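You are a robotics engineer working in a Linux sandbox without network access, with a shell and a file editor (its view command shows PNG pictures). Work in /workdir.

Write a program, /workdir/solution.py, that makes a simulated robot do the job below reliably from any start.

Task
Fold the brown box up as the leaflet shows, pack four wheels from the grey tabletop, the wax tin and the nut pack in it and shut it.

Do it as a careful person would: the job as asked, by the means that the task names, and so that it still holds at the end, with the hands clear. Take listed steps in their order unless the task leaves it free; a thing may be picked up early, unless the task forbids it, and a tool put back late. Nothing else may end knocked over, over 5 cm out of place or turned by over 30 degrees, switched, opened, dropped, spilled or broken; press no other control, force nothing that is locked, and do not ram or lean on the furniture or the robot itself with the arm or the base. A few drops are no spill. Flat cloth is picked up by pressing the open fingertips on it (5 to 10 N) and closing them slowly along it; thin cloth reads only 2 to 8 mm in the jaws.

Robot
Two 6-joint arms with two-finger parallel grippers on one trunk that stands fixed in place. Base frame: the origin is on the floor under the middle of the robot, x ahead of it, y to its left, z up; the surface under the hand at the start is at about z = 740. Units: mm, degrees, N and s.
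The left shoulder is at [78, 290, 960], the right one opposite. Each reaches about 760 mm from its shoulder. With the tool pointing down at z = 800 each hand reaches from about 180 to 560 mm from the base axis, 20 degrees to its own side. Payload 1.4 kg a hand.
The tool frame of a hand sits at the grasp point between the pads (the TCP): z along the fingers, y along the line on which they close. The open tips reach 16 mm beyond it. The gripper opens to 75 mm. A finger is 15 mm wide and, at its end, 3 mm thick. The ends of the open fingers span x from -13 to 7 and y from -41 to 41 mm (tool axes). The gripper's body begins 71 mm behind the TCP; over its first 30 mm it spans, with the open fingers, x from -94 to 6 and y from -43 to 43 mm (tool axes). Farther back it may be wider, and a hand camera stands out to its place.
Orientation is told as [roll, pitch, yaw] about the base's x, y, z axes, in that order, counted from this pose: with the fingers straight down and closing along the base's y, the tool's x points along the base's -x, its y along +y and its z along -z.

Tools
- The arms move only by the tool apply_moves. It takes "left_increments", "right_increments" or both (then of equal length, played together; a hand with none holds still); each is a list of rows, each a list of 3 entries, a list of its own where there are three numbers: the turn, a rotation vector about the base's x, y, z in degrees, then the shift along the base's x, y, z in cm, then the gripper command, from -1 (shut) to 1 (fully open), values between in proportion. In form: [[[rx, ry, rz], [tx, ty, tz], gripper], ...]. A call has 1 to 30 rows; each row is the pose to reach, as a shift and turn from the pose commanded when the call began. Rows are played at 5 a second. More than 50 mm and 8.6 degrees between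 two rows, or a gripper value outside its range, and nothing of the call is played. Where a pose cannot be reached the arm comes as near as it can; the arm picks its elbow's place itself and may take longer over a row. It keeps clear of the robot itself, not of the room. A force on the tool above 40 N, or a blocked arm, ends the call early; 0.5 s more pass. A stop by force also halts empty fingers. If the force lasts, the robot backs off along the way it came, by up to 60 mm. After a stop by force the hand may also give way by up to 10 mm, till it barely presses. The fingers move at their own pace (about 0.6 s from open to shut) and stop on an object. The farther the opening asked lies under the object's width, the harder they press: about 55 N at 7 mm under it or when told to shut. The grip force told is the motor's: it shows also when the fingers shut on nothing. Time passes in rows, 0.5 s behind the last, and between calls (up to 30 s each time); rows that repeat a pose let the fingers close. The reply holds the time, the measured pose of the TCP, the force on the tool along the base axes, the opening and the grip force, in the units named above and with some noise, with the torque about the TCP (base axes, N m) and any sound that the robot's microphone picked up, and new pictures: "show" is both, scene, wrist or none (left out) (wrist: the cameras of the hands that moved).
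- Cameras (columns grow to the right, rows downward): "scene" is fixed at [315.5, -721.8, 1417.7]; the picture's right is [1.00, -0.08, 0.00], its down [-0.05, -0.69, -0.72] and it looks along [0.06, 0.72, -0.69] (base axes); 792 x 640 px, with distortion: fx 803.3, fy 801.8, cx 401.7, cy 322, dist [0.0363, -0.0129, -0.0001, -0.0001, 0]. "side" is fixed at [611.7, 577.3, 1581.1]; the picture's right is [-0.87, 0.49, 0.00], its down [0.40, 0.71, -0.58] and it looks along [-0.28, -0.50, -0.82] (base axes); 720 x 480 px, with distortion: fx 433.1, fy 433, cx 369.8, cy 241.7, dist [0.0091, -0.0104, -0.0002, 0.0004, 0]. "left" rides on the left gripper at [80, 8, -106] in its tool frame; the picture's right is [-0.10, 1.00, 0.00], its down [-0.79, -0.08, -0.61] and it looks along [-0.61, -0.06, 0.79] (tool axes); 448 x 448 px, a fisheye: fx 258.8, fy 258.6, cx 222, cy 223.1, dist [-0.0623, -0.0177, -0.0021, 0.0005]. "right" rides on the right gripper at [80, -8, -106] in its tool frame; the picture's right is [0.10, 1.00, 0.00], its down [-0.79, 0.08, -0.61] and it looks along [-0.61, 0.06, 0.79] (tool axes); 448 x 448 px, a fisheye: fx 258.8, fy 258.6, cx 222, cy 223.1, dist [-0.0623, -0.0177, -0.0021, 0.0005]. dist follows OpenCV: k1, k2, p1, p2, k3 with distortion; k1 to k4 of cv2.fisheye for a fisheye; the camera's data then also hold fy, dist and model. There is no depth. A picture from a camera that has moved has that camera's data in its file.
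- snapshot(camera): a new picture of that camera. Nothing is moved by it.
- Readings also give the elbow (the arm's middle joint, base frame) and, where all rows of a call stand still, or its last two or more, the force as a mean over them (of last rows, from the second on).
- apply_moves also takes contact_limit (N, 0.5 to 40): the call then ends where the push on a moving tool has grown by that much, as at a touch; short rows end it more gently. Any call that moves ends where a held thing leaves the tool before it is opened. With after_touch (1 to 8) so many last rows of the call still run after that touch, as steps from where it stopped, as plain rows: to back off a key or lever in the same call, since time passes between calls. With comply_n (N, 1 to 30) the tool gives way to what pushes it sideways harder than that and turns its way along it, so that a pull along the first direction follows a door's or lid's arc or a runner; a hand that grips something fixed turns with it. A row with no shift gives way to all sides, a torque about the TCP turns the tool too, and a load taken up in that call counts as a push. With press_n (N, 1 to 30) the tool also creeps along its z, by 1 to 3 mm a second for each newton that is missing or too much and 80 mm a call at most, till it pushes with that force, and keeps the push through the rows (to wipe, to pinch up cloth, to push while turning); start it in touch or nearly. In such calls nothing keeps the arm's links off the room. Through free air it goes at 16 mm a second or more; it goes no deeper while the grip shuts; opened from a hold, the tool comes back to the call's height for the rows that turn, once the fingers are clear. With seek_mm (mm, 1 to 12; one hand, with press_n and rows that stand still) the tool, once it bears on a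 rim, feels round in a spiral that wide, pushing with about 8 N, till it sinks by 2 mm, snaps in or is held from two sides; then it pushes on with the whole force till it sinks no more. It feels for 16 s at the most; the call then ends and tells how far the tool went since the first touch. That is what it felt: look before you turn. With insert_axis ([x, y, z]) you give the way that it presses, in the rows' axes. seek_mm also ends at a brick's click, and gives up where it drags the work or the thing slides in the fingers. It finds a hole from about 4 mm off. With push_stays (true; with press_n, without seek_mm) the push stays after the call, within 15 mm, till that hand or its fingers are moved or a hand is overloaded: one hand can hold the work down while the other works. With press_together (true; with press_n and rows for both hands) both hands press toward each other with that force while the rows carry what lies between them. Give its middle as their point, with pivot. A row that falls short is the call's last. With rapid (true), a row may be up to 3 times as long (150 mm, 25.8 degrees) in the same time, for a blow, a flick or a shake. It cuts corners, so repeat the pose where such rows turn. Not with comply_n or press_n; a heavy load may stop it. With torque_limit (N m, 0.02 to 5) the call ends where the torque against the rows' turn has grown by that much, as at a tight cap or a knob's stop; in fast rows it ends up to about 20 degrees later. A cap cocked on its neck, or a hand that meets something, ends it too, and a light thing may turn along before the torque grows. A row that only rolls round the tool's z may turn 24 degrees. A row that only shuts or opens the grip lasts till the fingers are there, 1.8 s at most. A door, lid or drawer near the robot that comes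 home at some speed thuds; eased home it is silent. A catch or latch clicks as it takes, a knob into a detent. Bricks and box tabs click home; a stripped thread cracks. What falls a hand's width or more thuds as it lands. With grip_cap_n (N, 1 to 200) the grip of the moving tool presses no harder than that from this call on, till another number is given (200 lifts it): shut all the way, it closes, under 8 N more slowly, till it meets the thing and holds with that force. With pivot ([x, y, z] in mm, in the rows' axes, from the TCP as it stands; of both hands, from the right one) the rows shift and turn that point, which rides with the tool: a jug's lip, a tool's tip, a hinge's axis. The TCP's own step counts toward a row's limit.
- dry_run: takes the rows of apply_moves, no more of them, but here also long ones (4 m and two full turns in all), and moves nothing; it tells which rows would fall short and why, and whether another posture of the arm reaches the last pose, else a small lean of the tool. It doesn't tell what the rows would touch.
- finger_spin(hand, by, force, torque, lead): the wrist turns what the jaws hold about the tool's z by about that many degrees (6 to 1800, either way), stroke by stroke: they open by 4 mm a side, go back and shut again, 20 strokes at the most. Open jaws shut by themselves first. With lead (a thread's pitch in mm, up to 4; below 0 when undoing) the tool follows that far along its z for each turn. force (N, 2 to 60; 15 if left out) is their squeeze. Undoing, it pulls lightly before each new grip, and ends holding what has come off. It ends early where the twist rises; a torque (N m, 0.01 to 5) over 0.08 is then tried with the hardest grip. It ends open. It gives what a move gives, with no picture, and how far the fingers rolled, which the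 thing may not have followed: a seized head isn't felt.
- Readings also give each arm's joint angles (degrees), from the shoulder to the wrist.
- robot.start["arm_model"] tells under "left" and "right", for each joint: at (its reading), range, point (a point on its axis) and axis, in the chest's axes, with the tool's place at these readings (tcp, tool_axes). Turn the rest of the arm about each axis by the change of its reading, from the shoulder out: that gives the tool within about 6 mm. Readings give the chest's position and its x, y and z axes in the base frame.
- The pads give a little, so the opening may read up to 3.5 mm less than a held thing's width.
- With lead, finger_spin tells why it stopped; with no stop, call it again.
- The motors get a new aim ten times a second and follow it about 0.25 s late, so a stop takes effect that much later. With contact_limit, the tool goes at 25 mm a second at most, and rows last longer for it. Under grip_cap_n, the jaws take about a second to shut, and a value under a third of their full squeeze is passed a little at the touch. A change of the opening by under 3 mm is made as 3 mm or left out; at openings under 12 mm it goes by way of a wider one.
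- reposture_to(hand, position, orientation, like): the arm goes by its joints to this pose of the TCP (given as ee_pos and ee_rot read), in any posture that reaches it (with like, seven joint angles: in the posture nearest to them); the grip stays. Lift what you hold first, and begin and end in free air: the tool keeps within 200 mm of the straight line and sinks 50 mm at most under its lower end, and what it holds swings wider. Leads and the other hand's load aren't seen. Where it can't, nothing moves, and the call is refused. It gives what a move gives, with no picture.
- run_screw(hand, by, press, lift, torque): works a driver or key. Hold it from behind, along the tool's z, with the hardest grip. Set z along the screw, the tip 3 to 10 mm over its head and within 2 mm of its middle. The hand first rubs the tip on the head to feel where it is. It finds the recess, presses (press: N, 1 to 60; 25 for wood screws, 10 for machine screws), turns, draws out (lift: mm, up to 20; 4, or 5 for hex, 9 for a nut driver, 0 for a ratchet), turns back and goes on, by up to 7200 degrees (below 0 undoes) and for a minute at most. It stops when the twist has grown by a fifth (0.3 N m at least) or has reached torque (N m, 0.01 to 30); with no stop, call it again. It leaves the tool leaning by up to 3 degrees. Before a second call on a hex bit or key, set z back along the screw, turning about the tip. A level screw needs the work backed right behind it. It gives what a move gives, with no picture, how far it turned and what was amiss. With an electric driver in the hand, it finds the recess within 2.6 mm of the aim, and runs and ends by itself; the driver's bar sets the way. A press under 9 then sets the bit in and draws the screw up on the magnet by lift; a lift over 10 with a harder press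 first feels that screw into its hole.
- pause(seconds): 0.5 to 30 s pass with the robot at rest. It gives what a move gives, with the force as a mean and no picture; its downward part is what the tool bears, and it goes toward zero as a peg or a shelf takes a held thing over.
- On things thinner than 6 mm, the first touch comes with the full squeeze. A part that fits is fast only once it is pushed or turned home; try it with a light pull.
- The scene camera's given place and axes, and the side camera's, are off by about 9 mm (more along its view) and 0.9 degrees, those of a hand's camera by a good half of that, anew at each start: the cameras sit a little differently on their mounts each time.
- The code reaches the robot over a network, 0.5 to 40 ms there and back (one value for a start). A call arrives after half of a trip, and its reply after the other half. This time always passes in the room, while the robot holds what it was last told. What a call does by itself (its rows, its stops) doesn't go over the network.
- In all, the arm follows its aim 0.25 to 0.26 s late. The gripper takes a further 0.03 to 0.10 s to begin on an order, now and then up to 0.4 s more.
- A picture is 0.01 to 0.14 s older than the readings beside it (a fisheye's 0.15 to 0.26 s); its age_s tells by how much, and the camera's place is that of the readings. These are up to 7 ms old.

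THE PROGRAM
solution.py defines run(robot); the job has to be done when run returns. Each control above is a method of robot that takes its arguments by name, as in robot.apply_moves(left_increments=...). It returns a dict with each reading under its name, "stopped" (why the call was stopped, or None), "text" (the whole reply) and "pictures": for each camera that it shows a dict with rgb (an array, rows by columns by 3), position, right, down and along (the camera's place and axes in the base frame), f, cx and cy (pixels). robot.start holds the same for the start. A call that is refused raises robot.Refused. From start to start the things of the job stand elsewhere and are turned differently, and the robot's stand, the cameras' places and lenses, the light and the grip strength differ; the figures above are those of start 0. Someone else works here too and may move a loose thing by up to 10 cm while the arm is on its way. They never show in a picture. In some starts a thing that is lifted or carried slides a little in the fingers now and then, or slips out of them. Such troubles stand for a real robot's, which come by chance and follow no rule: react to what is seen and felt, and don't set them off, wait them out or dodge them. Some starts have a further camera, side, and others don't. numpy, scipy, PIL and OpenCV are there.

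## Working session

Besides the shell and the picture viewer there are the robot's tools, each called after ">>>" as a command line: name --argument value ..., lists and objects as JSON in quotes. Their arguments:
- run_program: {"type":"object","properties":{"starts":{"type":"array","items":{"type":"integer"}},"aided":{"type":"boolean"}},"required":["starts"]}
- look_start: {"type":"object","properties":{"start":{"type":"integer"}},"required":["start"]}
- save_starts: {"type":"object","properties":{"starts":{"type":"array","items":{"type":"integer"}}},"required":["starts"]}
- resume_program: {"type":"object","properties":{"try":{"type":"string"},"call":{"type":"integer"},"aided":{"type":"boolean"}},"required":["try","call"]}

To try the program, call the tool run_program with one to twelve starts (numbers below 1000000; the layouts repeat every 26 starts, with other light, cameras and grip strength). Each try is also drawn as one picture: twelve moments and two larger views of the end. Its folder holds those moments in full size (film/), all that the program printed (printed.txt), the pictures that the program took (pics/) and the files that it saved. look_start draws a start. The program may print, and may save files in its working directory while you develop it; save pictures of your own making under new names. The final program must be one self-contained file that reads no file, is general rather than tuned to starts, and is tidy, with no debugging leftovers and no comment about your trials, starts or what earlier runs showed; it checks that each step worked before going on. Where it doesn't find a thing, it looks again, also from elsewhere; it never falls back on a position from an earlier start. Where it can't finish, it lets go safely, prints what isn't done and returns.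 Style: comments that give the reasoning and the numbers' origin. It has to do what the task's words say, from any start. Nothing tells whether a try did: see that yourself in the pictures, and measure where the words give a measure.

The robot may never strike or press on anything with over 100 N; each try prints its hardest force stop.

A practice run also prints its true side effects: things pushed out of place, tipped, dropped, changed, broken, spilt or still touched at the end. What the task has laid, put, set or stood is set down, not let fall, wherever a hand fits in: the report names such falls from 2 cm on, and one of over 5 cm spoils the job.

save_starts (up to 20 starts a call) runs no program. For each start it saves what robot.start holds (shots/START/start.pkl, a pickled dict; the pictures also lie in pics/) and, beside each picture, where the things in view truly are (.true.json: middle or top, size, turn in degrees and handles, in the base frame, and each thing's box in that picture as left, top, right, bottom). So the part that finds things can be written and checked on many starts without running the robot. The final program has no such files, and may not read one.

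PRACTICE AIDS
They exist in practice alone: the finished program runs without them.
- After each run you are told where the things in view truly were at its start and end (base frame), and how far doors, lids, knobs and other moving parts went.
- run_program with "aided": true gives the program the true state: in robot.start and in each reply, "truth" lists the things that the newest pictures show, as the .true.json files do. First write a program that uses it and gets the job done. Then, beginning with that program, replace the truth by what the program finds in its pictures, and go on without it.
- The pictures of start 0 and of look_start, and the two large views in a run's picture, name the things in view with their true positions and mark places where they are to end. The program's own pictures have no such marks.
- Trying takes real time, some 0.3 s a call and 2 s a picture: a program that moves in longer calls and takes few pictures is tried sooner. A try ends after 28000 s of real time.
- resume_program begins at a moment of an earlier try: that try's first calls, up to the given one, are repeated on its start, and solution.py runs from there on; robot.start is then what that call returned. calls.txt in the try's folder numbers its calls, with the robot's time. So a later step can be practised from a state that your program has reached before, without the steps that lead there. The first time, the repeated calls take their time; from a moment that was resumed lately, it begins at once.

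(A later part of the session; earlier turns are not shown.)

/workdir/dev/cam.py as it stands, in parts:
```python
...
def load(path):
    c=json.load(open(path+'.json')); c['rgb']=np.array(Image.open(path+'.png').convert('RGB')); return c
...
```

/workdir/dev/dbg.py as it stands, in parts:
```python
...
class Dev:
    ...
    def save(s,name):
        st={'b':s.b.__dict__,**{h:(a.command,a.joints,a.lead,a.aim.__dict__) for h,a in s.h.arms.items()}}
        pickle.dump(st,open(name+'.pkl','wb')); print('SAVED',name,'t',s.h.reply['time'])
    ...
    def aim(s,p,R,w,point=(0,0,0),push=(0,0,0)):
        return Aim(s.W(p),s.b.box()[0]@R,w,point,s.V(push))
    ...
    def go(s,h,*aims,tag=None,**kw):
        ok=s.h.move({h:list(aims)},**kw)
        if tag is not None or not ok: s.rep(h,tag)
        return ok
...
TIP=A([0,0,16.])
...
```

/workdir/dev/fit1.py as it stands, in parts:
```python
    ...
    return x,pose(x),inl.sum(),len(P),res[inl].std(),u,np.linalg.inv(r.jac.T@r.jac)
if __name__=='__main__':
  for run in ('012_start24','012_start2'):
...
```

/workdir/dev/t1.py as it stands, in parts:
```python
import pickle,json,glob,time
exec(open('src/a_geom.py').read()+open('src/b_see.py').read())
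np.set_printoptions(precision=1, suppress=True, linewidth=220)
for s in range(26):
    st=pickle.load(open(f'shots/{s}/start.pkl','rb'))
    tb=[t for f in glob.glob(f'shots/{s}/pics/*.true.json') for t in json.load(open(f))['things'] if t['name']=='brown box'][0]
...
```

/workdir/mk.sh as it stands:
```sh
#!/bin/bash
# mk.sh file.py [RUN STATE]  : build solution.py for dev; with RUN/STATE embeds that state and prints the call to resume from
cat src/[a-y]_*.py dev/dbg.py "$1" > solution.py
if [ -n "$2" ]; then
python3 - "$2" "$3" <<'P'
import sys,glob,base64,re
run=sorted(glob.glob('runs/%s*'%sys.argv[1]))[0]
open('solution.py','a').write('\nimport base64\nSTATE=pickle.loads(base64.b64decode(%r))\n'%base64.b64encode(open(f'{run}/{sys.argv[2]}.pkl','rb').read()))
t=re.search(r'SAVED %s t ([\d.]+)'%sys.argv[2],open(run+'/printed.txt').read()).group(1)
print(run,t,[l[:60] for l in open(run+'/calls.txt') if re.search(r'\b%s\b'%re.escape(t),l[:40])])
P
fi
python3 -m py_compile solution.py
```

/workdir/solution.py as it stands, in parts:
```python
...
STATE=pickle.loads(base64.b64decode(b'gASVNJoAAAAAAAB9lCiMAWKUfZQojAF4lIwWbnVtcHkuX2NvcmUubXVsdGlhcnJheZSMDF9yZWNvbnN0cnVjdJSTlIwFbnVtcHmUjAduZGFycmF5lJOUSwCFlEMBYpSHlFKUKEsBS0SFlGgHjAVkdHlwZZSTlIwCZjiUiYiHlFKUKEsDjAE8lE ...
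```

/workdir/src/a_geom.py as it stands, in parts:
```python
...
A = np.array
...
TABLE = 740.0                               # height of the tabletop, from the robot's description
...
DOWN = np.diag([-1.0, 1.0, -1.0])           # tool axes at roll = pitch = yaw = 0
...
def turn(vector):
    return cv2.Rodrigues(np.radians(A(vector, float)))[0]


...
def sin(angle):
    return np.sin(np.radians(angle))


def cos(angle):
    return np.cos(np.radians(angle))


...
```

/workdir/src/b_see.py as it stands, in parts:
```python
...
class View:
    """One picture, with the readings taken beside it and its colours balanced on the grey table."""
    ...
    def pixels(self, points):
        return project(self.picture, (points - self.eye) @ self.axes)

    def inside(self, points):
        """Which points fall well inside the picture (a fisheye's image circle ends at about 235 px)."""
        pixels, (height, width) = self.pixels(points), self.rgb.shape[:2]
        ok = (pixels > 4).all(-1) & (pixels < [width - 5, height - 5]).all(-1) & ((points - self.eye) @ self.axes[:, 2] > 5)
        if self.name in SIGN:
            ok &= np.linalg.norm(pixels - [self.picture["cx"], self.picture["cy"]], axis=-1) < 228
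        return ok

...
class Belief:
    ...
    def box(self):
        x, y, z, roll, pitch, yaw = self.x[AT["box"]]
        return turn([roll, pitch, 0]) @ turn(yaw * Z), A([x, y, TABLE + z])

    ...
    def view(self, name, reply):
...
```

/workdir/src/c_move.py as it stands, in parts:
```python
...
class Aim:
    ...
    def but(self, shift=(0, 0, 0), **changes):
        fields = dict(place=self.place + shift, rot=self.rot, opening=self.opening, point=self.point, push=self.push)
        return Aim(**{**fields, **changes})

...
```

```bash
cd /workdir && cat src/b_see.py
```

```text
# ---------------------------------------------------------------- pictures

FINGERTIP = A([6.7, 1.4, 15.7])     # a finger's corner on the camera's side, in tool axes; y from its pad
CARD_WARMTH = 0.46                  # log(red / blue) of the card, more than the grey table's in every light


def project(picture, points):
    """Pixels of points given in the camera's axes."""
    k, (x, y, z) = picture["dist"], np.moveaxis(points, -1, 0)
    if picture["model"] == "fisheye":
        r = np.hypot(x, y) + 1e-9
        angle = np.arctan2(r, z)
        t = np.minimum(angle ** 2, 2.0)
        scale = angle * (1 + t * (k[0] + t * (k[1] + t * (k[2] + t * k[3])))) / r
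    else:
        z = np.maximum(z, 1)
        t = np.minimum((x ** 2 + y ** 2) / z ** 2, 2.0)
        scale = (1 + t * (k[0] + t * (k[1] + t * k[4]))) / z
    return np.stack([picture["f"] * x * scale + picture["cx"], picture["fy"] * y * scale + picture["cy"]], -1)


def given_pose(picture):
    u, _, v = np.linalg.svd(A([picture["right"], picture["down"], picture["along"]], float).T)
    return A(picture["position"], float), u @ v


def sample(image, pixels):
    return map_coordinates(image, [pixels[..., 1], pixels[..., 0]], order=1, mode="nearest")


def hand_spheres(opening):
    """The hand as balls (x, y, z, radius in tool axes): fingers, body, camera boom, wrist."""
    balls = []
    for s in (1, -1):
        for z, back, thick in ((11, -9, 3.5), (2, -13, 4), (-8, -24, 5), (-20, -36, 7.5), (-34, -54, 10), (-52, -72, 13)):
            for x in np.linspace(7 - thick, back, 2 + int(-back / thick / 1.5)):
                balls.append([x, s * (opening / 2 + thick - 2), z, thick + 1])
    balls += [[x, y, -80, 20] for x in (-12, -44, -76) for y in (-32, 0, 32)]
    balls += [[-44, 0, z, 38] for z in (-110, -140, -170)]
    balls += [[x, 0, -118, 10] for x in (5, 25, 45, 65)] + [[88, 0, -114, 20]]
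    return A(balls, float)


def arm_spheres(hand, q, opening):
    """The hand, the wrist motors and the two long links as balls in the base frame."""
    tcp, rot, points, axes = forward(hand, q)
    balls = hand_spheres(opening)
    balls[:, :3] = balls[:, :3] @ rot.T + tcp
    links = [[*(points[5] + axes[4] * SIGN[hand] * reach), 38] for reach in (30, 60)]
    for a, b, radius in ((1, 2, 50), (2, 3, 50), (3, 5, 45)):
        links += [[*p, radius] for p in np.linspace(points[a], points[b], 3 if a == 3 else 8)]
    return np.vstack([balls, links])


def behind_balls(eye, points, balls, margin):
    """Which points the balls hide from the eye."""
    rays, offsets = unit(points - eye), balls[:, :3] - eye
    along = rays @ offsets.T
    near = rows_dot(offsets, offsets) - along ** 2 < (balls[:, 3] + margin) ** 2
    return (near & (along > 0) & (along < np.linalg.norm(points - eye, axis=1)[:, None])).any(1)


class View:
    """One picture, with the readings taken beside it and its colours balanced on the grey table."""

    def __init__(self, name, reply):
        self.name, self.picture = name, reply["pictures"][name]
        self.joints = {hand: read_joints(reply, hand) for hand in SIGN}
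        self.opening = {hand: reply[hand + "_opening"] for hand in SIGN}
        self.eye, self.axes = given_pose(self.picture)
        self.rgb = cv2.GaussianBlur(self.picture["rgb"].astype(np.float32), (0, 0), 0.7)
        if name in SIGN:
            tcp, rot = read_pose(reply, name)
            exact = inverse(name, tcp, rot)         # finer than the joint readings' tenth of a degree
            if exact is not None and np.abs(exact - self.joints[name]).max() < 1:
                self.joints[name] = exact
            self.mount = (self.eye - tcp) @ rot, rot.T @ self.axes

    def pixels(self, points):
        return project(self.picture, (points - self.eye) @ self.axes)

    def inside(self, points):
        """Which points fall well inside the picture (a fisheye's image circle ends at about 235 px)."""
        pixels, (height, width) = self.pixels(points), self.rgb.shape[:2]
        ok = (pixels > 4).all(-1) & (pixels < [width - 5, height - 5]).all(-1) & ((points - self.eye) @ self.axes[:, 2] > 5)
        if self.name in SIGN:
            ok &= np.linalg.norm(pixels - [self.picture["cx"], self.picture["cy"]], axis=-1) < 228
        return ok

    def colours(self, points):
        pixels = self.pixels(points)
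        return np.stack([sample(self.rgb[..., i], pixels) for i in range(3)], -1)

    def table_colour(self):
        """The commonest nearly grey colour in front of the robot, or None if the table hardly shows."""
        grid = np.stack(np.meshgrid(np.arange(200, 640, 8), np.arange(-440, 300, 8), [TABLE]), -1).reshape(-1, 3)
        colours = self.colours(grid[self.inside(grid)]) + 1
        warmth, green = np.log(colours[:, 0] / colours[:, 2]), np.log(colours[:, 1] / colours[:, 2])
        grey = (warmth > -0.25) & (warmth < 0.33) & (np.abs(green - warmth / 2) < 0.12) & (colours.mean(1) > 75)
        return np.median(colours[grey], 0) if grey.sum() > 150 else None

    def balance(self, table):
        self.rgb = self.rgb / table.astype(np.float32)      # the lit table is now (1, 1, 1)
        self.light = self.rgb.mean(2)
        self.warmth = np.log((self.rgb[..., 0] + 0.03) / (self.rgb[..., 2] + 0.03))
        self.brown = self.rgb[..., 0] - self.rgb[..., 2]


# ---------------------------------------------------------------- what is believed about the box and the robot

def state_layout():
    """Where each unknown sits in the state, and its standard deviation at the start."""
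    spreads = {"box": [200, 200, 1.0, 0.1, 0.1, 40], "creases": [0.2] * len(CREASES),
               "scene": [6, 6, 9, 0.7, 0.7, 0.7], "side": [6, 6, 9, 0.7, 0.7, 0.7]}
    for hand in SIGN:
        spreads[hand + " offset"] = [0.8, 1.0, 1.0, 2.5, 2.5, 3.5]          # constant errors of the joint readings
        spreads[hand + " flex"] = [0.12, 0.18, 0.18, 0.3, 0.3, 0.3]         # their share that changes with posture
        spreads[hand] = [3.5, 3.5, 3.5, 0.5, 0.5, 0.5]                      # the camera on its mount
    ends = np.cumsum([len(spread) for spread in spreads.values()])
    slices = {name: slice(end - len(spread), end) for (name, spread), end in zip(spreads.items(), ends)}
    return slices, np.concatenate(list(spreads.values()))


AT, FIRST_SPREAD = state_layout()


class Belief:
    """A Kalman filter over the box's pose, its crease angles, and the errors of arms and cameras.

    The hands are up to 6 degrees from where they are read, which is far too much for 3 mm card.
    Fitting the blank's outline in the hands' pictures measures those errors along with the box.
    """

    def __init__(self):
        self.x = np.zeros(len(FIRST_SPREAD))
        self.cov = np.diag(FIRST_SPREAD ** 2)
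        self.table_colours, self.last_joints = {}, {}

    # ----- reading the state

    def box(self):
        x, y, z, roll, pitch, yaw = self.x[AT["box"]]
        return turn([roll, pitch, 0]) @ turn(yaw * Z), A([x, y, TABLE + z])

    def angles(self):
        return dict(zip(CREASES, self.x[AT["creases"]]))

    def frames(self):
        return panel_frames(self.angles(), *self.box())

    def joint_error(self, hand):
        return self.x[AT[hand + " offset"]] + self.x[AT[hand + " flex"]]

    def place_camera(self, view):
        """Set the view's eye and axes to where its camera is believed to be."""
        error = self.x[AT[view.name]]
        if view.name in SIGN:
            tcp, rot, _, _ = forward(view.name, view.joints[view.name] + self.joint_error(view.name))
            eye, axes = tcp + rot @ view.mount[0], rot @ view.mount[1]
        else:
            eye, axes = given_pose(view.picture)
        view.eye, view.axes = eye + axes @ error[:3], axes @ turn(error[3:])

    def view(self, name, reply):
        view = View(name, reply)
        self.place_camera(view)
        table = view.table_colour()
        if table is not None:
            self.table_colours[name] = table
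        view.balance(self.table_colours.get(name, np.full(3, 120.0)))
        return view

    def hidden(self, view, points):
        """Which points the arms hide."""
        hidden = np.zeros(len(points), bool)
        for hand in SIGN:
            balls = arm_spheres(hand, view.joints[hand] + self.joint_error(hand), view.opening[hand])
            if hand == view.name:
                hidden |= behind_balls(view.eye, points, balls[np.linalg.norm(balls[:, :3] - view.eye, axis=1) > 75], 3)
            else:
                hidden |= behind_balls(view.eye, points, balls, 10)
        return hidden

    # ----- changing the state

    def assume(self, index, value, spread):
        """Forget what was known about one unknown."""
        self.x[index] = value
        self.cov[index, :] = self.cov[:, index] = 0
        self.cov[index, index] = spread ** 2

    def assume_crease(self, name, angle, spread):
        self.assume(AT["creases"].start + CREASES.index(name), angle, spread)

    def box_may_have_moved(self, distance, angle):
        for index, spread in ((0, distance), (1, distance), (5, angle)):
            self.cov[index, index] += spread ** 2

    def arm_has_moved(self, hand, joints):
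        """The flex is forgotten over about 40 degrees of joint travel."""
        kept = np.exp(-np.linalg.norm(joints - self.last_joints.get(hand, joints)) / 40) * 0.97
        self.last_joints[hand] = joints
        part = AT[hand + " flex"]
        self.x[part] *= kept
        self.cov[part, :] *= kept
        self.cov[:, part] *= kept
        self.cov[part, part] += np.diag(FIRST_SPREAD[part] ** 2 * (1 - kept ** 2))

    def correct(self, slopes, misses, spread):
        """The plain Kalman step for measurements that miss their prediction by so much."""
        gain = self.cov @ slopes.T @ np.linalg.inv(slopes @ self.cov @ slopes.T + spread ** 2 * np.eye(len(misses)))
        self.x += gain @ misses
        self.cov -= gain @ slopes @ self.cov

    # ----- measuring

    def camera_slopes(self, view, points, directions, with_arm=True):
        """How far each point's pixel moves along its direction with each error of the camera and its arm.

        Also returns how far it moves with the point itself."""
        pixels = view.pixels(points)
        pull = np.stack([rows_dot(view.pixels(points + 0.1 * axis) - pixels, directions) / 0.1 for axis in np.eye(3)], 1)
        slopes = np.zeros((len(points), len(self.x)))
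        slopes[:, AT[view.name]] = -np.c_[pull @ view.axes, np.radians(np.cross(points - view.eye, pull) @ view.axes)]
        if view.name in SIGN and with_arm:
            _, _, pivots, axes = forward(view.name, view.joints[view.name] + self.joint_error(view.name))
            swing = -np.radians(rows_dot(np.cross(points[:, None] - pivots, pull[:, None]), axes))
            slopes[:, AT[view.name + " offset"]] = slopes[:, AT[view.name + " flex"]] = swing
        return slopes, pull

    def measure_fingertips(self, view):
        """Find the two dark fingertips against a bright ground: they fix the camera on its mount."""
        hand, step = view.name, 0.25
        tcp, rot, _, _ = forward(hand, view.joints[hand] + self.joint_error(hand))
        across, along = np.meshgrid(np.arange(-12, 12, step), np.arange(14, -18, -step))
        tips, found = [], []
        for s in (1, -1):
            tip = (FINGERTIP + Y * view.opening[hand] / 2) * [1, s, 1]
            patch = (tip + across[..., None] * Y + along[..., None] * Z) @ rot.T + tcp
            light = sample(view.light, view.pixels(patch))
            ground, finger = np.median(light[:40]), np.percentile(light[-20:], 15)
            _, labels, boxes, _ = cv2.connectedComponentsWithStats((light < (ground + finger) / 2).astype(np.uint8))
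            dark = labels == 1 + np.argmax(np.bincount(labels[-1], minlength=len(boxes) + 1)[1:])
            widths = dark.sum(1) * step
            top = np.argmax(widths >= 1.5)
            # A fingertip is about 5 mm wide 4 mm behind its end; anything else has dark ground behind it.
            if ground < 1.8 * finger or not 4 < top < len(widths) - 20 or not 2.5 < widths[top + 16] < 8:
                return False
            tips.append(rot @ tip + tcp)
            found.append(view.pixels(patch[top:top + 6][dark[top:top + 6]].mean(0) + 0.7 * rot[:, 2]))
        points = np.repeat(tips, 2, 0)
        slopes, _ = self.camera_slopes(view, points, np.tile(np.eye(2), (2, 1)), with_arm=False)
        self.correct(slopes, (A(found) - view.pixels(A(tips))).ravel(), 0.7)
        self.place_camera(view)
        return True

    def outline(self, view, frames):
        """Samples of the box's outline against the table: panel numbers, points, normals in the picture."""
        panel = OUTLINE[:, 0].astype(int)
        rots, shifts = (A([frames[name][i] for name in NAMES])[panel] for i in (0, 1))
        upper = rows_dot(view.eye - shifts, rots[:, :, 2]) > CARD / 2       # the cut edge is dark: take the face's rim
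        points = rows_dot(rots, np.c_[OUTLINE[:, 1:3], upper * CARD][:, None]) + shifts
        normals = rows_dot(rots[:, :, :2], OUTLINE[:, None, 3:5])
        tangents = np.cross(rots[:, :, 2], normals)
        outward = unit(np.cross(tangents, points - view.eye))
        facing = rows_dot(outward, normals)
        outward *= np.sign(facing)[:, None]
        keep = (np.abs(facing) > 0.15) & view.inside(points)
        keep &= first_hit(frames, view.eye, points - 1.5 * outward)[0] == panel
        keep &= first_hit(frames, view.eye, points + 4.5 * outward)[0] < 0
        keep[keep] = ~self.hidden(view, points[keep])
        panel, points, tangents, outward = panel[keep], points[keep], tangents[keep], outward[keep]
        pixels = view.pixels(points)
        along, away = unit(view.pixels(points + tangents) - pixels), view.pixels(points + outward) - pixels
        return panel, points, unit(away - along * rows_dot(away, along)[:, None])

    def box_slopes(self, view, frames, panel, points, directions):
        slopes, pull = self.camera_slopes(view, points, directions)
        slopes[:, AT["box"]] = np.c_[pull, np.radians(np.cross(points - frames["floor"][1], pull))]
        pivots = A([frames[name][0] @ PANELS[name].pivot + frames[name][1] for name in CREASES])
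        axes = A([frames[name][0] @ PANELS[name].axis for name in CREASES])
        swing = np.radians(rows_dot(np.cross(points[:, None] - pivots, pull[:, None]), axes))
        slopes[:, AT["creases"]] = swing * MOVED_BY[panel]
        return slopes

    @staticmethod
    def find_edges(view, pixels, normals, reach):
        """Along each normal, the place within reach where brown card gives way to grey table."""
        steps = np.arange(-reach.max() - 4, reach.max() + 4.1, 0.5)
        track = pixels[:, None] + normals[:, None] * steps[:, None]
        brown, warmth, light = (sample(image, track) for image in (view.brown, view.warmth, view.light))
        drop = brown[:, 6:-10] - brown[:, 10:-6]
        beyond_is_table = (warmth[:, 16:] < CARD_WARMTH / 2) & (light[:, 16:] > 0.45)
        plausible = beyond_is_table & (warmth[:, 2:-14] > CARD_WARMTH / 2) & (np.abs(steps[8:-8]) <= reach[:, None])
        best = np.argmax(drop * plausible * (1 - 0.4 * np.abs(steps[8:-8]) / reach[:, None]), 1).clip(1, drop.shape[1] - 2)
        each = np.arange(len(pixels))
        before, peak, after = (drop[each, best + k] for k in (-1, 0, 1))
        between = np.clip((after - before) / (2 * np.maximum(2 * peak - before - after, 1e-6)), -1, 1)
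        return steps[8:-8][best] + 0.5 * between, plausible[each, best] & (peak > 0.05)

    def fit(self, views):
        """Fit the outline to these views, coarse to fine. Returns the share of it that was found in each."""
        prior, prior_weight, cov = self.x.copy(), np.linalg.inv(self.cov), self.cov
        for blur in (12, 8, 5, 3, 2, 1.2, 1, 1):
            frames, weight, pull, shares = self.frames(), prior_weight.copy(), prior_weight @ (prior - self.x), []
            for view in views:
                self.place_camera(view)
                panel, points, normals = self.outline(view, frames)
                if len(points) < 8:
                    shares.append(0.0)
                    continue
                slopes = self.box_slopes(view, frames, panel, points, normals)
                spread = np.sqrt(rows_dot(slopes @ cov, slopes))
                misses, found = self.find_edges(view, view.pixels(points), normals, np.clip(3 * spread + blur, 2.5, 36))
                # Neighbouring samples err alike, so each counts as if it were good to 1.5 px only.
                trust = found / (1.5 * blur) ** 2 / (1 + misses ** 2 / (blur ** 2 + spread ** 2))
                weight += slopes.T @ (slopes * trust[:, None])
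                pull += slopes.T @ (misses * trust)
                shares.append(np.mean(found & (np.abs(misses) < 1.5)))
            cov = np.linalg.inv(weight)
            self.x = self.x + cov @ pull
        self.cov = (cov + cov.T) / 2
        for view in views:
            self.place_camera(view)
        return shares


MAP_STEP = 4.0      # mm a pixel in the map of the table on which the blank is first sought


def find_blank(belief, views):
    """Slide and turn the flat blank's shape over a map of brown and grey. Returns x, y, yaw and the match (0 to 1)."""
    grid = np.stack(np.meshgrid(np.arange(-160, 1000, MAP_STEP), np.arange(-720, 640, MAP_STEP), [TABLE], indexing="ij"), -1)[:, :, 0]
    points, votes, seen = grid.reshape(-1, 3), 0.0, 0.0
    for view in views:
        visible = view.inside(points) & (points[:, 0] > 150) & (points[:, 0] < 820)
        visible[visible] = ~belief.hidden(view, points[visible])
        pixels = view.pixels(points)
        visible &= sample(view.light, pixels) > 0.5
        trust = 0.3 if view.name in SIGN else 1.0       # a hand's camera may be 30 mm off until it is measured
        votes = votes + trust * visible * np.clip(sample(view.warmth, pixels) / CARD_WARMTH * 4 - 2, -1, 1)
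        seen = seen + trust * visible
    brown = (votes / np.maximum(seen, 0.3)).reshape(grid.shape[:2]).astype(np.float32)
    best, half = (-np.inf,), 96
    for yaw in np.arange(-60, 61, 2.0):
        shape = np.zeros((2 * half + 1, 2 * half + 1), np.uint8)
        for panel in PANELS.values():
            corners = panel.corners @ turn(yaw * Z)[:2, :2].T / MAP_STEP + half
            cv2.fillConvexPoly(shape, np.round(corners[:, ::-1]).astype(np.int32), 1)
        band = np.ones((17, 17), np.uint8)
        rim = 2.0 * shape - cv2.dilate(shape, band) - 0.7 * cv2.erode(shape, band)
        match = cv2.matchTemplate(brown, rim.astype(np.float32), cv2.TM_CCORR) / np.abs(rim).sum()
        i, j = np.unravel_index(match.argmax(), match.shape)
        best = max(best, (match[i, j], *grid[i + half, j + half, :2], yaw))
    return (*best[1:], best[0])
```

```bash
cd /workdir && cat dev/dbg.py dev/e3.py dev/mont.py
```

```text
# ======== dev helpers
import pickle, time
np.set_printoptions(precision=1, suppress=True, linewidth=200)
SHORT={'right side':'sR','left side':'sL','right front ear':'feR','left front ear':'feL','right back ear':'beR','left back ear':'beL','front wall':'F','wall top':'T','inner wall':'I','back wall':'B','lid':'L','right lid wing':'wR','left lid wing':'wL','lid flap':'fl'}
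def truth(reply):
    out={}
    for t in reply.get('truth',[]):
        if t['name']=='brown box': out['box']=(*t['centre'],t['yaw']+90,t['tilt'])
        elif 'now' in t: out[t['name'][10:]]=t['now']
    return out
def tstr(reply):
    return ' '.join('%s=%s'%(SHORT.get(k,k), ('%.0f'%v) if k!='box' else ','.join('%.0f'%a for a in v)) for k,v in truth(reply).items() if k=='box' or abs(v)>=.5)
class Dev:
    def __init__(s,robot,state=None):
        s.r=robot; s.b=Belief()
        if state:
            s.b.__dict__.update(state['b'])
        s.h=Hands(robot,s.b)
        if state:
            for h in SIGN:
                a=s.h.arms[h]; a.command,a.joints,a.lead,d=state[h]; a.aim=Aim(**d)
    def save(s,name):
        st={'b':s.b.__dict__,**{h:(a.command,a.joints,a.lead,a.aim.__dict__) for h,a in s.h.arms.items()}}
        pickle.dump(st,open(name+'.pkl','wb')); print('SAVED',name,'t',s.h.reply['time'])
    def W(s,p):
        Q,o=s.b.box(); return Q@A(p,float)+o
    def V(s,p): return s.b.box()[0]@A(p,float)
    def aim(s,p,R,w,point=(0,0,0),push=(0,0,0)):
        return Aim(s.W(p),s.b.box()[0]@R,w,point,s.V(push))
    def rep(s,h,tag=''):
        Q,o=s.b.box(); a=s.h.aim(h); r=s.h.reply
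        print(tag,h[0],'aim',(a.place-o)@Q,'is',(s.h.place(h,a.point)-o)@Q,'F',A(r[h+'_ft_force'])@Q,'w %.0f'%r[h+'_opening'],tstr(r),r['stopped'] or '', *[l for l in r['text'].split('\n') if 'sound' in l or 'hear' in l])
    def go(s,h,*aims,tag=None,**kw):
        ok=s.h.move({h:list(aims)},**kw)
        if tag is not None or not ok: s.rep(h,tag)
        return ok
    def survey(s):
        b,H=s.b,s.h
        H.move({h:[Aim([330,SIGN[h]*150,980],tool_axes(-SIGN[h]*20),75)] for h in SIGN},speed=150,rest=2,show='both')
        V=H.look(['scene','left','right']); f=find_blank(b,V)
        b.assume(0,f[0],15);b.assume(1,f[1],15);b.assume(5,f[2],3)
        print([b.measure_fingertips(v) for v in V[1:]],[b.fit([v]) for v in V])
        for h,sg in SIGN.items():
            o=OTHER[h]; H.move({o:[Aim([300,-sg*330,960],DOWN,75)]},speed=150)
            for p,yaw,lean in (((60,sg*20,110),-sg*60,(0,0)),((50,sg*90,90),sg*20,(0,sg*25)),((110,sg*40,130),0,(-15,0))):
                H.move({h:[s.aim(p,tool_axes(yaw,lean),75)]},speed=150,rest=2,show='wrist')
                v,=H.look([h]); t=b.measure_fingertips(v); x=b.x.copy(); sh=b.fit([v]); print(h,t,np.round(sh,2),b.joint_error(h),b.x[AT[h]][:3],b.x[[0,1,2,5]])
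            H.move({h:[Aim([300,sg*330,960],DOWN,75)]},speed=150)
        print('truth',tstr(s.r.start))
def _show(s,tag=''):
    b=s.b; print(tag,'est',b.x[[0,1,5]],' '.join('%s=%.0f'%(SHORT[k],v) for k,v in b.angles().items() if abs(v)>.5),'| true',tstr(s.h.reply))
Dev.show=_show
TIP=A([0,0,16.])
def _go(s,h,*aims,tag=None,**kw):
    ok=s.h.move({h:list(aims)},**kw)
    if tag is not None or not ok: s.rep(h,tag)
    if not ok: raise Unfinished("stop")
    return True
def _press(s,h,xy,N,R=None,z=3):
    R=tool_axes(0,(0,5*SIGN[h])) if R is None else R
    a=s.aim((*xy,z),R,0,TIP)
    s.go(h,a.but([0,0,70]),a.but([0,0,12]),speed=150)
    s.go(h,a.but([0,0,-5]),speed=20); s.go(h,a.but([0,0,-1],push=(0,0,-N)),tag='press')
def _lift(s,h,dz=70):
    a=s.h.aim(h); s.go(h,a.but(push=(0,0,0)),a.but([0,0,dz],push=(0,0,0)),speed=120)
def _see(s,*names,tag='see'):
    sh=s.b.fit(s.h.look(names)); s.show(tag+' '+str(np.round(sh,2)*100))
Dev.go=_go; Dev.press=_press; Dev.lift=_lift; Dev.see=_see
def run(robot):
    d=Dev(robot,STATE); H=d.h; Q,o=d.b.box()
    R=turn([45,0,0])@DOWN; w=55; tp=A([6.7,-w/2,15.7]); x=100
    def flap(th,r,x,out=1.5): return A([x,-111.5,1.5])+r*A([0,-cos(th),sin(th)])-out*A([0,sin(th),cos(th)])
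    def pinch(th,w,r=18,push=(0,0,0)): return d.aim(flap(th,r,x,0),turn([90-th,0,0])@DOWN,w,(6.7,0,15.7),push)
    d.go('right',d.aim((x,-175,30),R,w,tp),d.aim((x,-170,6),R,w,tp),tag='out')
    d.go('right',d.aim((x,-145,5),R,w,tp),tag='under',speed=30,show='both')
    for w in (40,28,16,0):
        d.go('right',pinch(45,w) if w<30 else d.aim((x,-138,5),R,w,(6.7,-w/2,15.7)),tag='w%d'%w,speed=30,show='both',rest=1)
    d.go('right',pinch(60,0,push=(0,0,-2)),tag='60',show='both')
    d.lift('left'); d.go('left',Aim([330,250,960],DOWN,75),speed=150)
    d.save('s3')
    for th in (90,115):
        d.go('right',*[pinch(t,0,push=(0,0,-3)) for t in np.linspace(th-20,th,3)],tag='th%d'%th,show='both',rest=2)
    d.go('right',pinch(100,0),tag='back',show='both')
    d.go('right',pinch(90,50),tag='   rel',show='both',rest=3)
    d.go('right',pinch(90,50,90),tag='   off',show='both',rest=2)
    d.save('s4')
import sys,glob,os
from PIL import Image, ImageDraw
# mont.py run cols scale item[:crop] ...
run=sorted(glob.glob('runs/%s*'%sys.argv[1]))[-1]; cols=int(sys.argv[2]); w=int(sys.argv[3])
ims=[]
crop=None
for it in sys.argv[4:]:
    if it.startswith('c='):
        crop=tuple(map(int,it[2:].split(','))) if len(it)>2 else None; continue
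    fs=sorted(glob.glob(run+'/pics/'+it+'.png') or glob.glob(run+'/'+it+'.png'))
    for f in fs:
        im=Image.open(f).convert('RGB')
        if crop: im=im.crop(crop)
        im=im.resize((w,int(im.height*w/im.width)),Image.LANCZOS)
        ImageDraw.Draw(im).text((3,3),os.path.basename(f)[:-4],fill=(255,255,0)); ims.append(im)
h=max(i.height for i in ims); rows=(len(ims)+cols-1)//cols
W=Image.new('RGB',(cols*w,rows*h))
for i,im in enumerate(ims): W.paste(im,(i%cols*w,i//cols*h))
W.save('dev/v.png'); print(W.size)
```

View /workdir/start0/pics/000_scene.png

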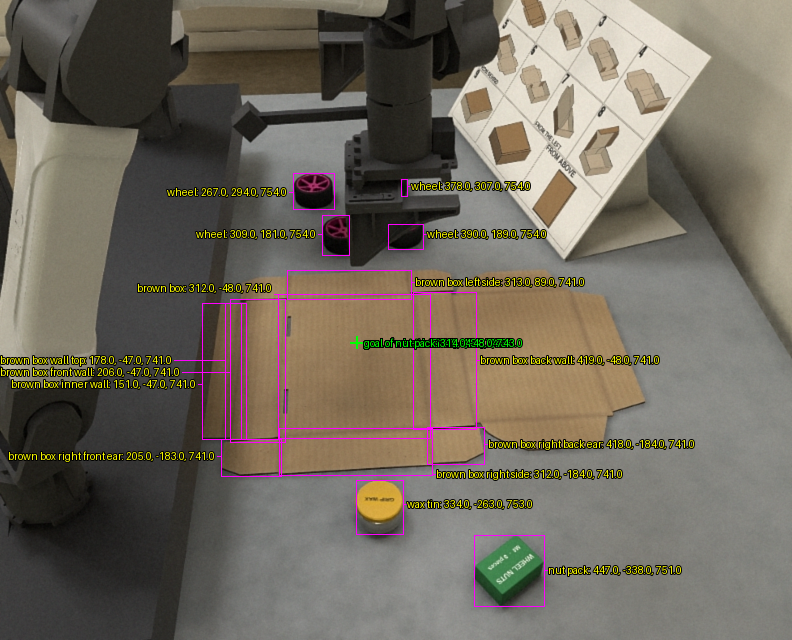

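```bash
cd /workdir && ls runs | tail -8; ls runs/025_start24 runs/025_start24/pics; cat runs/025_start24/printed.txt; cat runs/025_start24/calls.txt | cut -c1-120 | tail -20; ls pics dev; cat shots/0/pics/000_scene.true.json | head -c 3000
```

```text
018_start24
019_start24
020_start24
021_start24
022_start24
023_start24
024_start24
025_start24
runs/025_start24:
calls.txt
film
film.png
pics
printed.txt
s3.pkl
s4.pkl
solution.py

runs/025_start24/pics:
046_right.json
046_right.png
046_scene.json
046_scene.png
047_right.json
047_right.png
047_scene.json
047_scene.png
048_right.json
048_right.png
048_scene.json
048_scene.png
049_right.json
049_right.png
049_scene.json
049_scene.png
050_right.json
050_right.png
050_scene.json
050_scene.png
051_right.json
051_right.png
051_scene.json
051_scene.png
054_right.json
054_right.png
054_scene.json
054_scene.png
055_right.json
055_right.png
055_scene.json
055_scene.png
056_right.json
056_right.png
056_scene.json
056_scene.png
057_right.json
057_right.png
057_scene.json
057_scene.png
058_right.json
058_right.png
058_scene.json
058_scene.png
out r aim [ 100. -170.    6.] is [  99.9 -170.6    6.6] F [ 0.5 -0.8  0.7] w 55 box=365,-64,741,7,0 beR=20 sR=1 
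under r aim [ 100. -145.    5.] is [ 100.4 -150.2    4.6] F [ 2.5 -3.7  0. ] w 55 box=365,-64,741,7,0 beR=21 sR=1 
w40 r aim [ 100. -138.    5.] is [ 101.4 -145.4    3.9] F [-2.7 -2.1  1.8] w 40 box=365,-64,741,7,0 beR=26 sR=2 
w28 r aim [ 100.  -124.2   14.2] is [ 102.3 -134.1   13.4] F [-4.7 -1.3  3.7] w 28 box=364,-63,741,7,0 beR=25 sR=3 
w16 r aim [ 100.  -124.2   14.2] is [ 104.4 -136.8   10. ] F [-1.7 -1.2  0.8] w 15 box=364,-62,741,8,0 beR=8 sR=12 
w0 r aim [ 100.  -124.2   14.2] is [ 105.8 -130.8   23.7] F [ 3.6 -5.6  4.6] w 2 box=364,-62,741,8,0 beR=-2 sR=43 
60 r aim [ 100.  -120.5   17.1] is [ 106.8 -124.2   29.1] F [ 1.3 -3.9  5.6] w 2 box=364,-62,741,8,0 beR=-2 sR=58 
SAVED s3 t 85.1
th90 r aim [ 100.  -111.5   19.5] is [ 106.8 -107.4   33.4] F [-2.4 -0.4  8. ] w 2 box=364,-61,743,8,1 beR=-1 sR=88 B=1 
th115 r aim [ 100.  -103.9   17.8] is [105.9 -95.   31.5] F [-4.1 -0.9  7.3] w 2 box=364,-61,743,8,1 beR=-1 B=1 sR=114 beL=1 
back r aim [ 100.  -108.4   19.2] is [ 107.  -103.5   34.5] F [7.8 3.4 4.1] w 2 box=364,-61,743,8,1 beR=-1 sR=99 B=1 
   rel r aim [ 100.  -111.5   19.5] is [  96.5 -111.6   14.5] F [ 5.5  0.9 -1.8] w 50 box=364,-61,742,8,0 beR=12 sR=58 
   off r aim [ 100.  -111.5   91.5] is [  99.2 -111.7   89.3] F [ 0.9 -0.1 -2. ] w 50 box=364,-61,742,8,0 beR=12 sR=58 
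SAVED s4 t 94.3
25 55.9 s apply_moves
26 56.6 s apply_moves
27 57.4 s apply_moves
28 58.2 s apply_moves
29 59.7 s apply_moves
30 70.3 s pause
31 72.6 s apply_moves
32 74.2 s apply_moves
33 75.1 s apply_moves
34 76.1 s apply_moves
35 77.3 s apply_moves
36 79.2 s apply_moves
37 80.4 s apply_moves
38 82.4 s apply_moves
39 85.1 s apply_moves
40 87.2 s apply_moves
41 89.2 s apply_moves
42 90.6 s apply_moves
43 92.1 s apply_moves
44 94.3 s apply_moves
dev:
avg.py
blank.npy
cam.py
col.py
dbg.py
e1.py
e2.py
e3.py
fing.py
fit1.py
fit2.py
fit_012_start2.pkl
fit_012_start24.pkl
kin.py
l3.png
lag.py
lay.py
lib0.py
lst.py
model.py
mont.py
sheet0.png
sheet1.png
sheet2.png
side0.png
t1.py
v.png
v2.png
vis.py

pics:
{"time_s": 0.0, "things": [{"name": "brown box", "centre": [312.0, -48.0, 741.0], "size": [223.0, 163.0, 3.0], "yaw": -90.0, "tilt": 0, "foot_top_z": [740.0, 743.0], "box": [278, 294, 430, 438]}, {"name": "wheel", "centre": [309.0, 181.0, 754.0], "size": [57.0, 57.0, 27.0], "yaw": -95.0, "tilt": 0, "foot_top_z": [740.0, 767.0], "box": [322, 215, 349, 255]}, {"name": "brown box inside", "top": [314.0, -48.0, 743.0], "size": [196.0, 126.0], "yaw": -90.0}, {"name": "wheel", "centre": [390.0, 189.0, 754.0], "size": [57.0, 57.0, 27.0], "yaw": -74.0, "tilt": 0, "foot_top_z": [740.0, 767.0], "box": [388, 224, 423, 249]}, {"name": "wheel", "centre": [267.0, 294.0, 754.0], "size": [57.0, 57.0, 27.0], "yaw": -56.0, "tilt": 0, "foot_top_z": [740.0, 767.0], "box": [293, 173, 334, 209]}, {"name": "wheel", "centre": [378.0, 307.0, 754.0], "size": [57.0, 57.0, 27.0], "yaw": -37.0, "tilt": 0, "foot_top_z": [740.0, 767.0], "box": [401, 179, 407, 196]}, {"name": "wax tin", "centre": [334.0, -263.0, 753.0], "size": [45.0, 45.0, 26.0], "yaw": 174.0, "tilt": 0, "foot_top_z": [740.0, 766.0], "box":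 [356, 480, 403, 534]}, {"name": "nut pack", "centre": [447.0, -338.0, 751.0], "size": [52.0, 36.0, 22.0], "yaw": -146.0, "tilt": 0, "foot_top_z": [740.0, 762.0], "box": [474, 535, 544, 606]}, {"name": "brown box back wall", "centre": [419.0, -48.0, 741.0], "moves": "turns", "axis": [0.0, -1.0, 0.0], "pivot": [394.0, -48.0, 741.0], "now": -0.0, "shut_open": [90.0, 0.0], "box": [413, 292, 476, 429]}, {"name": "brown box right side", "centre": [312.0, -184.0, 741.0], "moves": "turns", "axis": [-1.0, 0.0, 0.0], "pivot": [312.0, -159.0, 741.0], "now": 0.0, "shut_open": [90.0, 0.0], "box": [279, 428, 432, 475]}, {"name": "brown box front wall", "centre": [206.0, -47.0, 741.0], "moves": "turns", "axis": [0.0, 1.0, 0.0], "pivot": [231.0, -47.0, 741.0], "now": -0.0, "shut_open": [90.0, 0.0], "box": [230, 299, 285, 442]}, {"name": "brown box right back ear", "centre": [418.0, -184.0, 741.0], "handles": [[439.0, -180.0, 741.0]], "moves": "turns", "axis": [0.0, -1.0, 0.0], "pivot": [390.0, -184.0, 741.0], "now": 0.0, "shut_open": [90.0, 0.0], "box": [427, 427, 484, 464]}, {"name": "brown box wall top", "centre": [178.0, -47.0, 741.0], "moves": "turns", "axis": [0.0, 1.0, 0.0], "pivot": [182.0, -47.0, 741.0], "now": -0.0, "shut_open": [90.0, 0.0], "box": [225, 303, 246, 439]}, {"name": "brown box right front ear", "centre": [205.0, -183.0, 741.0], "handles": [[182.0, -179.0, 741.0]], "moves": "turns", "axis": [0.0, 1.0, 0.0], "pivot": [234.0, -184.0, 741.0], "now": -0.0, "shut_open": [90.0, 0.0], "box": [221, 439, 281, 476]}, {"name": "brown box left side", "centre": [313.0, 89.0, 741.0], "moves": "turns", "axis": [1.0, 0.0, 0.0], "pivot": [313.0, 64.0, 741.0], "now": 0.0, "shut_open": [90.0, 0.0], "box": [287, 270, 411, 299]}, {"name": "brown box inner wall", "centre": [151.0, -47.0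, 741.0], "handles": [[135.0, -47.0, 741.0]], "moves": "turns", "axis": [0.0, 1.0, 0.0], "pivot": [175.0,
```

```bash
cd /workdir
cat > dev/e4.py <<'E'
def run(robot):
    d=Dev(robot,STATE); H=d.h; Q,o=d.b.box()
    x=106
    def flap(th,r,x,out=1.5): return A([x,-111.5,1.5])+r*A([0,-cos(th),sin(th)])-out*A([0,sin(th),cos(th)])
    def pinch(th,w,r=31,push=(0,0,0),x=106): return d.aim(flap(th,r,x,0),turn([90-th,0,0])@DOWN,w,(6.7,0,15.7),push)
    def tq(): print('     T',H.reply['right_wrist_torque'])
    for th in (90,115):
        d.go('right',*[pinch(t,0,push=(0,0,-3)) for t in np.linspace(th-20,th,3)],tag='th%d'%th,show='scene',rest=2); tq()
    for k in range(3):
        H.reply=robot.pause(seconds=4); tq()
    d.go('right',pinch(115,0,push=(0,0,-3)),tag='held',show='scene',rest=2); tq()
    d.go('right',pinch(90,0),tag='back',show='scene',rest=1); tq()
    d.go('right',pinch(75,40),tag='   rel',show='scene',rest=3)
    d.go('right',pinch(75,40,90),tag='   off',show='scene',rest=2)
    # push from outside with closed fingers, left hand holding the floor
    d.press('left',(-20,80),10)
    for top in (115,140,165):
        def push(th,r=36,out=3.5): return d.aim(flap(th,r,10,out),turn([20,0,0])@DOWN,0,TIP)
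        d.go('right',push(40).but([0,-10,40]),push(40),speed=100)
        d.go('right',*[push(t) for t in np.arange(50,top+1,5)],speed=50,tag='top%d'%top,show='scene',rest=2)
        d.go('right',*[push(t) for t in np.arange(top,40,-10)],speed=80,tag='   off',show='scene',rest=2)
        if top==115: d.save('s5')
E
./mk.sh dev/e4.py 025 s3
```

```text
runs/025_start24 85.1 ['39 85.1 s apply_moves\n']
```

>>> resume_program --try "025_start24" --call 39 --aided true

```text
start 24: the program ran to its end; ended at 143 s after 21 calls; force stops 0; side effects: tyre box is still touched; picture: runs/026_start24/film.png
truly, at the start (base frame, mm): brown box middle [340.0, -43.0, 742.0], turned -83.0 degrees; wheel middle [318.0, 181.0, 754.0], turned -80.0 degrees; brown box inside top [341.0, -42.0, 743.0], turned -83.0 degrees; wheel middle [361.0, 320.0, 754.0], turned -74.0 degrees; wheel middle [463.0, 341.0, 754.0], turned -44.0 degrees; wheel middle [414.0, 187.0, 754.0], turned -52.0 degrees; wax tin middle [570.0, -275.0, 753.0], turned -9.0 degrees; nut pack middle [399.0, -339.0, 751.0], turned -177.0 degrees; brown box front wall middle [234.0, -56.0, 741.0], turned to 0.0 degrees (shut 90.0, open 0.0); brown box wall top middle [206.0, -59.0, 741.0], turned to 0.0 degrees (shut 90.0, open 0.0); brown box inner wall middle [179.0, -62.0, 741.0], turned to 0.0 degrees (shut 90.0, open 0.0); brown box right front ear middle [250.0, -191.0, 742.0], turned to 0.0 degrees (shut 90.0, open 0.0); brown box right side middle [356.0, -178.0, 742.0], turned to -0.0 degrees (shut 90.0, open 0.0); brown box left front ear middle [216.0, 79.0, 742.0], turned to 0.0 degrees (shut 90.0, open 0.0); brown box left side middle [323.0, 93.0, 742.0], turned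 to -0.0 degrees (shut 90.0, open 0.0); brown box back wall middle [445.0, -29.0, 742.0], turned to -0.0 degrees (shut 90.0, open 0.0)
truly, at the end (base frame, mm): brown box middle [364.0, -60.0, 741.0], turned -82.0 degrees; wheel middle [318.0, 181.0, 754.0], turned -80.0 degrees; brown box inside top [366.0, -60.0, 743.0], turned -82.0 degrees; wheel middle [361.0, 320.0, 754.0], turned -74.0 degrees; wheel middle [463.0, 341.0, 754.0], turned -44.0 degrees; wheel middle [414.0, 187.0, 754.0], turned -52.0 degrees; wax tin middle [570.0, -275.0, 753.0], turned -9.0 degrees; nut pack middle [399.0, -339.0, 751.0], turned -177.0 degrees; brown box right side middle [382.0, -180.0, 764.0], turned to 67.2 degrees (shut 90.0, open 0.0); brown box left side middle [344.0, 74.0, 742.0], turned to 0.2 degrees (shut 90.0, open 0.0); brown box left front ear middle [238.0, 58.0, 742.0], turned to 0.0 degrees (shut 90.0, open 0.0); brown box right back ear middle [486.0, -160.0, 766.0], turned to 9.7 degrees (shut 90.0, open 0.0); brown box right front ear middle [276.0, -196.0, 764.0], turned to 0.0 degrees (shut 90.0, open 0.0); brown box front wall middle [259.0, -76.0, 742.0], turned to 0.0 degrees (shut 90.0, open 0.0); brown box left back ear middle [449.0, 90.0, 742.0], turned to 1.2 degrees (shut 90.0, open 0.0); brown box wall top middle [232.0, -80.0, 742.0], turned to -0.0 degrees (shut 90.0, open 0.0)
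truly, parts that move: brown box front wall turns from 90 (shut) to 0 (open) degrees: 0 at the start, 0 to 0 on the way, 0 at the end; brown box wall top turns from 90 (shut) to 0 (open) degrees: 0 at the start, 0 to 0 on the way, -0 at the end; brown box inner wall turns from 90 (shut) to 0 (open) degrees: 0 at the start, 0 to 0 on the way, 0 at the end; brown box right front ear turns from 90 (shut) to 0 (open) degrees: 0 at the start, 0 to 0 on the way, 0 at the end; brown box right side turns from 90 (shut) to 0 (open) degrees: -0 at the start, -0 to 114.3 on the way, 67.2 at the end; brown box left front ear turns from 90 (shut) to 0 (open) degrees: 0 at the start, 0 to 0 on the way, 0 at the end; brown box left side turns from 90 (shut) to 0 (open) degrees: -0 at the start, -0 to 0.2 on the way, 0.2 at the end; brown box back wall turns from 90 (shut) to 0 (open) degrees: -0 at the start, -0 to 2.5 on the way, 0 at the end
th90 r aim [ 106.  -111.5   32.5] is [ 108.  -107.7   34. ] F [-4.  -0.6  3.8] w 2 box=365,-62,744,8,2 beR=-1 sR=88 B=2 
     T [0.17, 0.05, 0.05]
th115 r aim [106.  -98.4  29.6] is [107.7 -94.2  32.4] F [-4.4 -1.3  4. ] w 2 box=365,-62,745,8,3 beR=-3 B=2 sR=114 beL=2 
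     T [0.13, -0.1, 0.06]
     T [0.16, -0.07, 0.03]
     T [0.15, -0.1, 0.03]
     T [0.14, -0.12, 0.04]
held r aim [106.  -98.4  29.6] is [107.7 -94.2  32.3] F [-4.2 -1.9  4.4] w 2 box=365,-62,745,8,3 beR=-3 B=2 sR=114 beL=2 
     T [0.17, -0.08, 0.03]
back r aim [ 106.  -111.5   32.5] is [ 108.8 -109.    35.4] F [5.7 1.6 1.3] w 2 box=365,-62,744,8,2 beR=-2 sR=90 B=2 
     T [0.02, -0.01, -0.03]
   rel r aim [ 106.  -119.5   31.4] is [ 104.1 -119.9   29.5] F [ 1.7  0.3 -0.7] w 40 box=364,-62,741,8,0 beR=10 sR=67 
   off r aim [ 106.  -134.8   88.4] is [ 105.2 -133.5   87.1] F [-0.3 -0.2 -1.6] w 40 box=364,-62,741,8,0 beR=10 sR=67 
press l aim [-20.  80.   2.] is [-21.1  80.6   2.8] F [ 0.9 -1.8  7.4] w 0 box=364,-62,741,8,0 beR=10 sR=67 beL=1 
top115 r aim [ 10.  -99.5  35.6] is [  10.2 -108.2   34.7] F [ 0.4 -1.9  2.7] w 0 box=364,-62,741,8,0 sR=94 beR=10 beL=1 
   off r aim [  10.  -139.4   24.5] is [   6.  -140.    22.4] F [-1.7  0.9  0.9] w 0 box=364,-62,741,8,0 sR=67 beR=10 beL=1 
SAVED s5 t 123.3
top140 r aim [ 10.  -86.2  27.3] is [  10.  -104.4   27.5] F [ 1.  -4.9  4.6] w 0 box=364,-62,742,8,0 sR=101 beR=10 beL=1 
   off r aim [  10.  -137.3   26.8] is [   9.3 -137.3   26.2] F [-1.4  0.9  1.3] w 0 box=364,-62,741,8,0 sR=67 beR=10 beL=1 
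top165 r aim [ 10.  -77.6  14.2] is [   9.6 -104.9   14.2] F [-1.  -7.3  5.1] w 0 box=364,-61,741,8,0 sR=100 beR=10 beL=1 
   off r aim [  10.  -139.4   24.5] is [   8.  -139.3   23.5] F [-0.5  0.3  1.9] w 0 box=364,-60,741,8,0 sR=67 beR=10 beL=1
```

```bash
cd /workdir
cat dev/lay.py; python3 - <<'E'
import json,glob
for s in range(26):
    for f in glob.glob(f'shots/{s}/pics/*.true.json'):
        for t in json.load(open(f))['things']:
            if not any(k in t['name'] for k in('box','wheel','wax','nut')): print(s,f[-20:],t)
E
```

```text
import sys; sys.path.insert(0,'dev')
from model import *
import json,glob
from PIL import Image
ims=[]; allw=[]
for s in range(26):
    T={}
    for f in glob.glob(f'shots/{s}/pics/*.true.json'):
        for t in json.load(open(f))['things']:
            if 'centre' in t and 'moves' not in t: T[(t['name'],tuple(t['centre']))]=t
    im=np.full((290,220,3),230,np.uint8)
    px=lambda P:np.round(np.c_[(P[:,0]-50)/3.7,(520-P[:,1])/3.7]).astype(np.int32)
    for (n,c),t in T.items():
        if n=='brown box':
            Q=rv([0,0,t['yaw']+90])[:2,:2]
            for p in PANELS.values(): cv2.polylines(im,[px(p['poly']@Q.T+c[:2])],True,(160,110,50))
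        else:
            Q=rv([0,0,t['yaw']])[:2,:2]; a,b=A(t['size'][:2])/2
            if n in('wheel','wax tin'): cv2.circle(im,tuple(map(int,px(A([c[:2]]))[0])),int(a/3.7),(200,0,200) if n=='wheel' else (200,160,0),-1)
            else: cv2.polylines(im,[px(A([[a,b],[-a,b],[-a,-b],[a,-b]])@Q.T+c[:2])],True,(0,120,0))
            allw.append((n,*c[:2]))
    cv2.line(im,(0,140),(220,140),(150,150,255));cv2.line(im,(95,0),(95,290),(150,150,255));cv2.rectangle(im,(0,0),(219,289),(0,0,0))
    cv2.putText(im,str(s),(3,15),0,.5,(0,0,0)); ims.append(im)
ims+=[ims[0]*0]*2
Image.fromarray(np.vstack([np.hstack(ims[i:i+7]) for i in range(0,28,7)])).save('dev/v.png')
for n in set(a[0] for a in allw):
    P=A([a[1:] for a in allw if a[0]==n]); print(n,len(P),P.min(0),P.max(0))
6 s/000_side.true.json {'name': 'leaflet', 'centre': [707.0, 354.0, 873.0], 'size': [420.0, 193.0, 265.0], 'yaw': -76.0, 'tilt': 0, 'foot_top_z': [740.0, 1005.0], 'box': [55, 163, 290, 402]}
6 /000_scene.true.json {'name': 'leaflet', 'centre': [707.0, 354.0, 873.0], 'size': [420.0, 193.0, 265.0], 'yaw': -76.0, 'tilt': 0, 'foot_top_z': [740.0, 1005.0], 'box': [521, 109, 626, 325]}
6 /000_right.true.json {'name': 'leaflet', 'centre': [707.0, 354.0, 873.0], 'size': [420.0, 193.0, 265.0], 'yaw': -76.0, 'tilt': 0, 'foot_top_z': [740.0, 1005.0], 'box': [384, 251, 481, 392]}
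6 s/000_left.true.json {'name': 'leaflet', 'centre': [707.0, 354.0, 873.0], 'size': [420.0, 193.0, 265.0], 'yaw': -76.0, 'tilt': 0, 'foot_top_z': [740.0, 1005.0], 'box': [181, 211, 441, 411]}
```

```bash
cd /workdir && cat > dev/top.py <<'E'
import sys,pickle,glob
exec(open('src/a_geom.py').read()+open('src/b_see.py').read())
from PIL import Image
def top(view,step=4,z=TABLE):
    g=np.stack(np.meshgrid(np.arange(60,900,step),np.arange(620,-620,-step),[z]),-1)[:,:,0]
    px=view.pixels(g).astype(np.float32)
    im=cv2.remap(view.picture['rgb'],px[...,0],px[...,1],cv2.INTER_LINEAR); im[~view.inside(g)]=0
    return im
if __name__=='__main__':
    ims=[]
    for s in range(26):
        st=pickle.load(open(f'shots/{s}/start.pkl','rb'))
        im=top(View('scene',st))
        if 'side' in st['pictures']:
            i2=top(View('side',st)); m=im.sum(2)==0; im[m]=i2[m]
        for x in (200,400,600,800): cv2.line(im,((x-60)//4,0),((x-60)//4,400),(0,0,255))
        for y in (-400,-200,0,200,400): cv2.line(im,(0,(620-y)//4),(400,(620-y)//4),(0,0,255))
        cv2.putText(im,str(s),(3,15),0,.5,(255,255,0)); ims.append(im)
    ims+=[ims[0]*0]*2
    Image.fromarray(np.vstack([np.hstack(ims[i:i+7]) for i in range(0,28,7)])).save('dev/v.png')
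E
python3 dev/top.py
```

```text
(no output)
```

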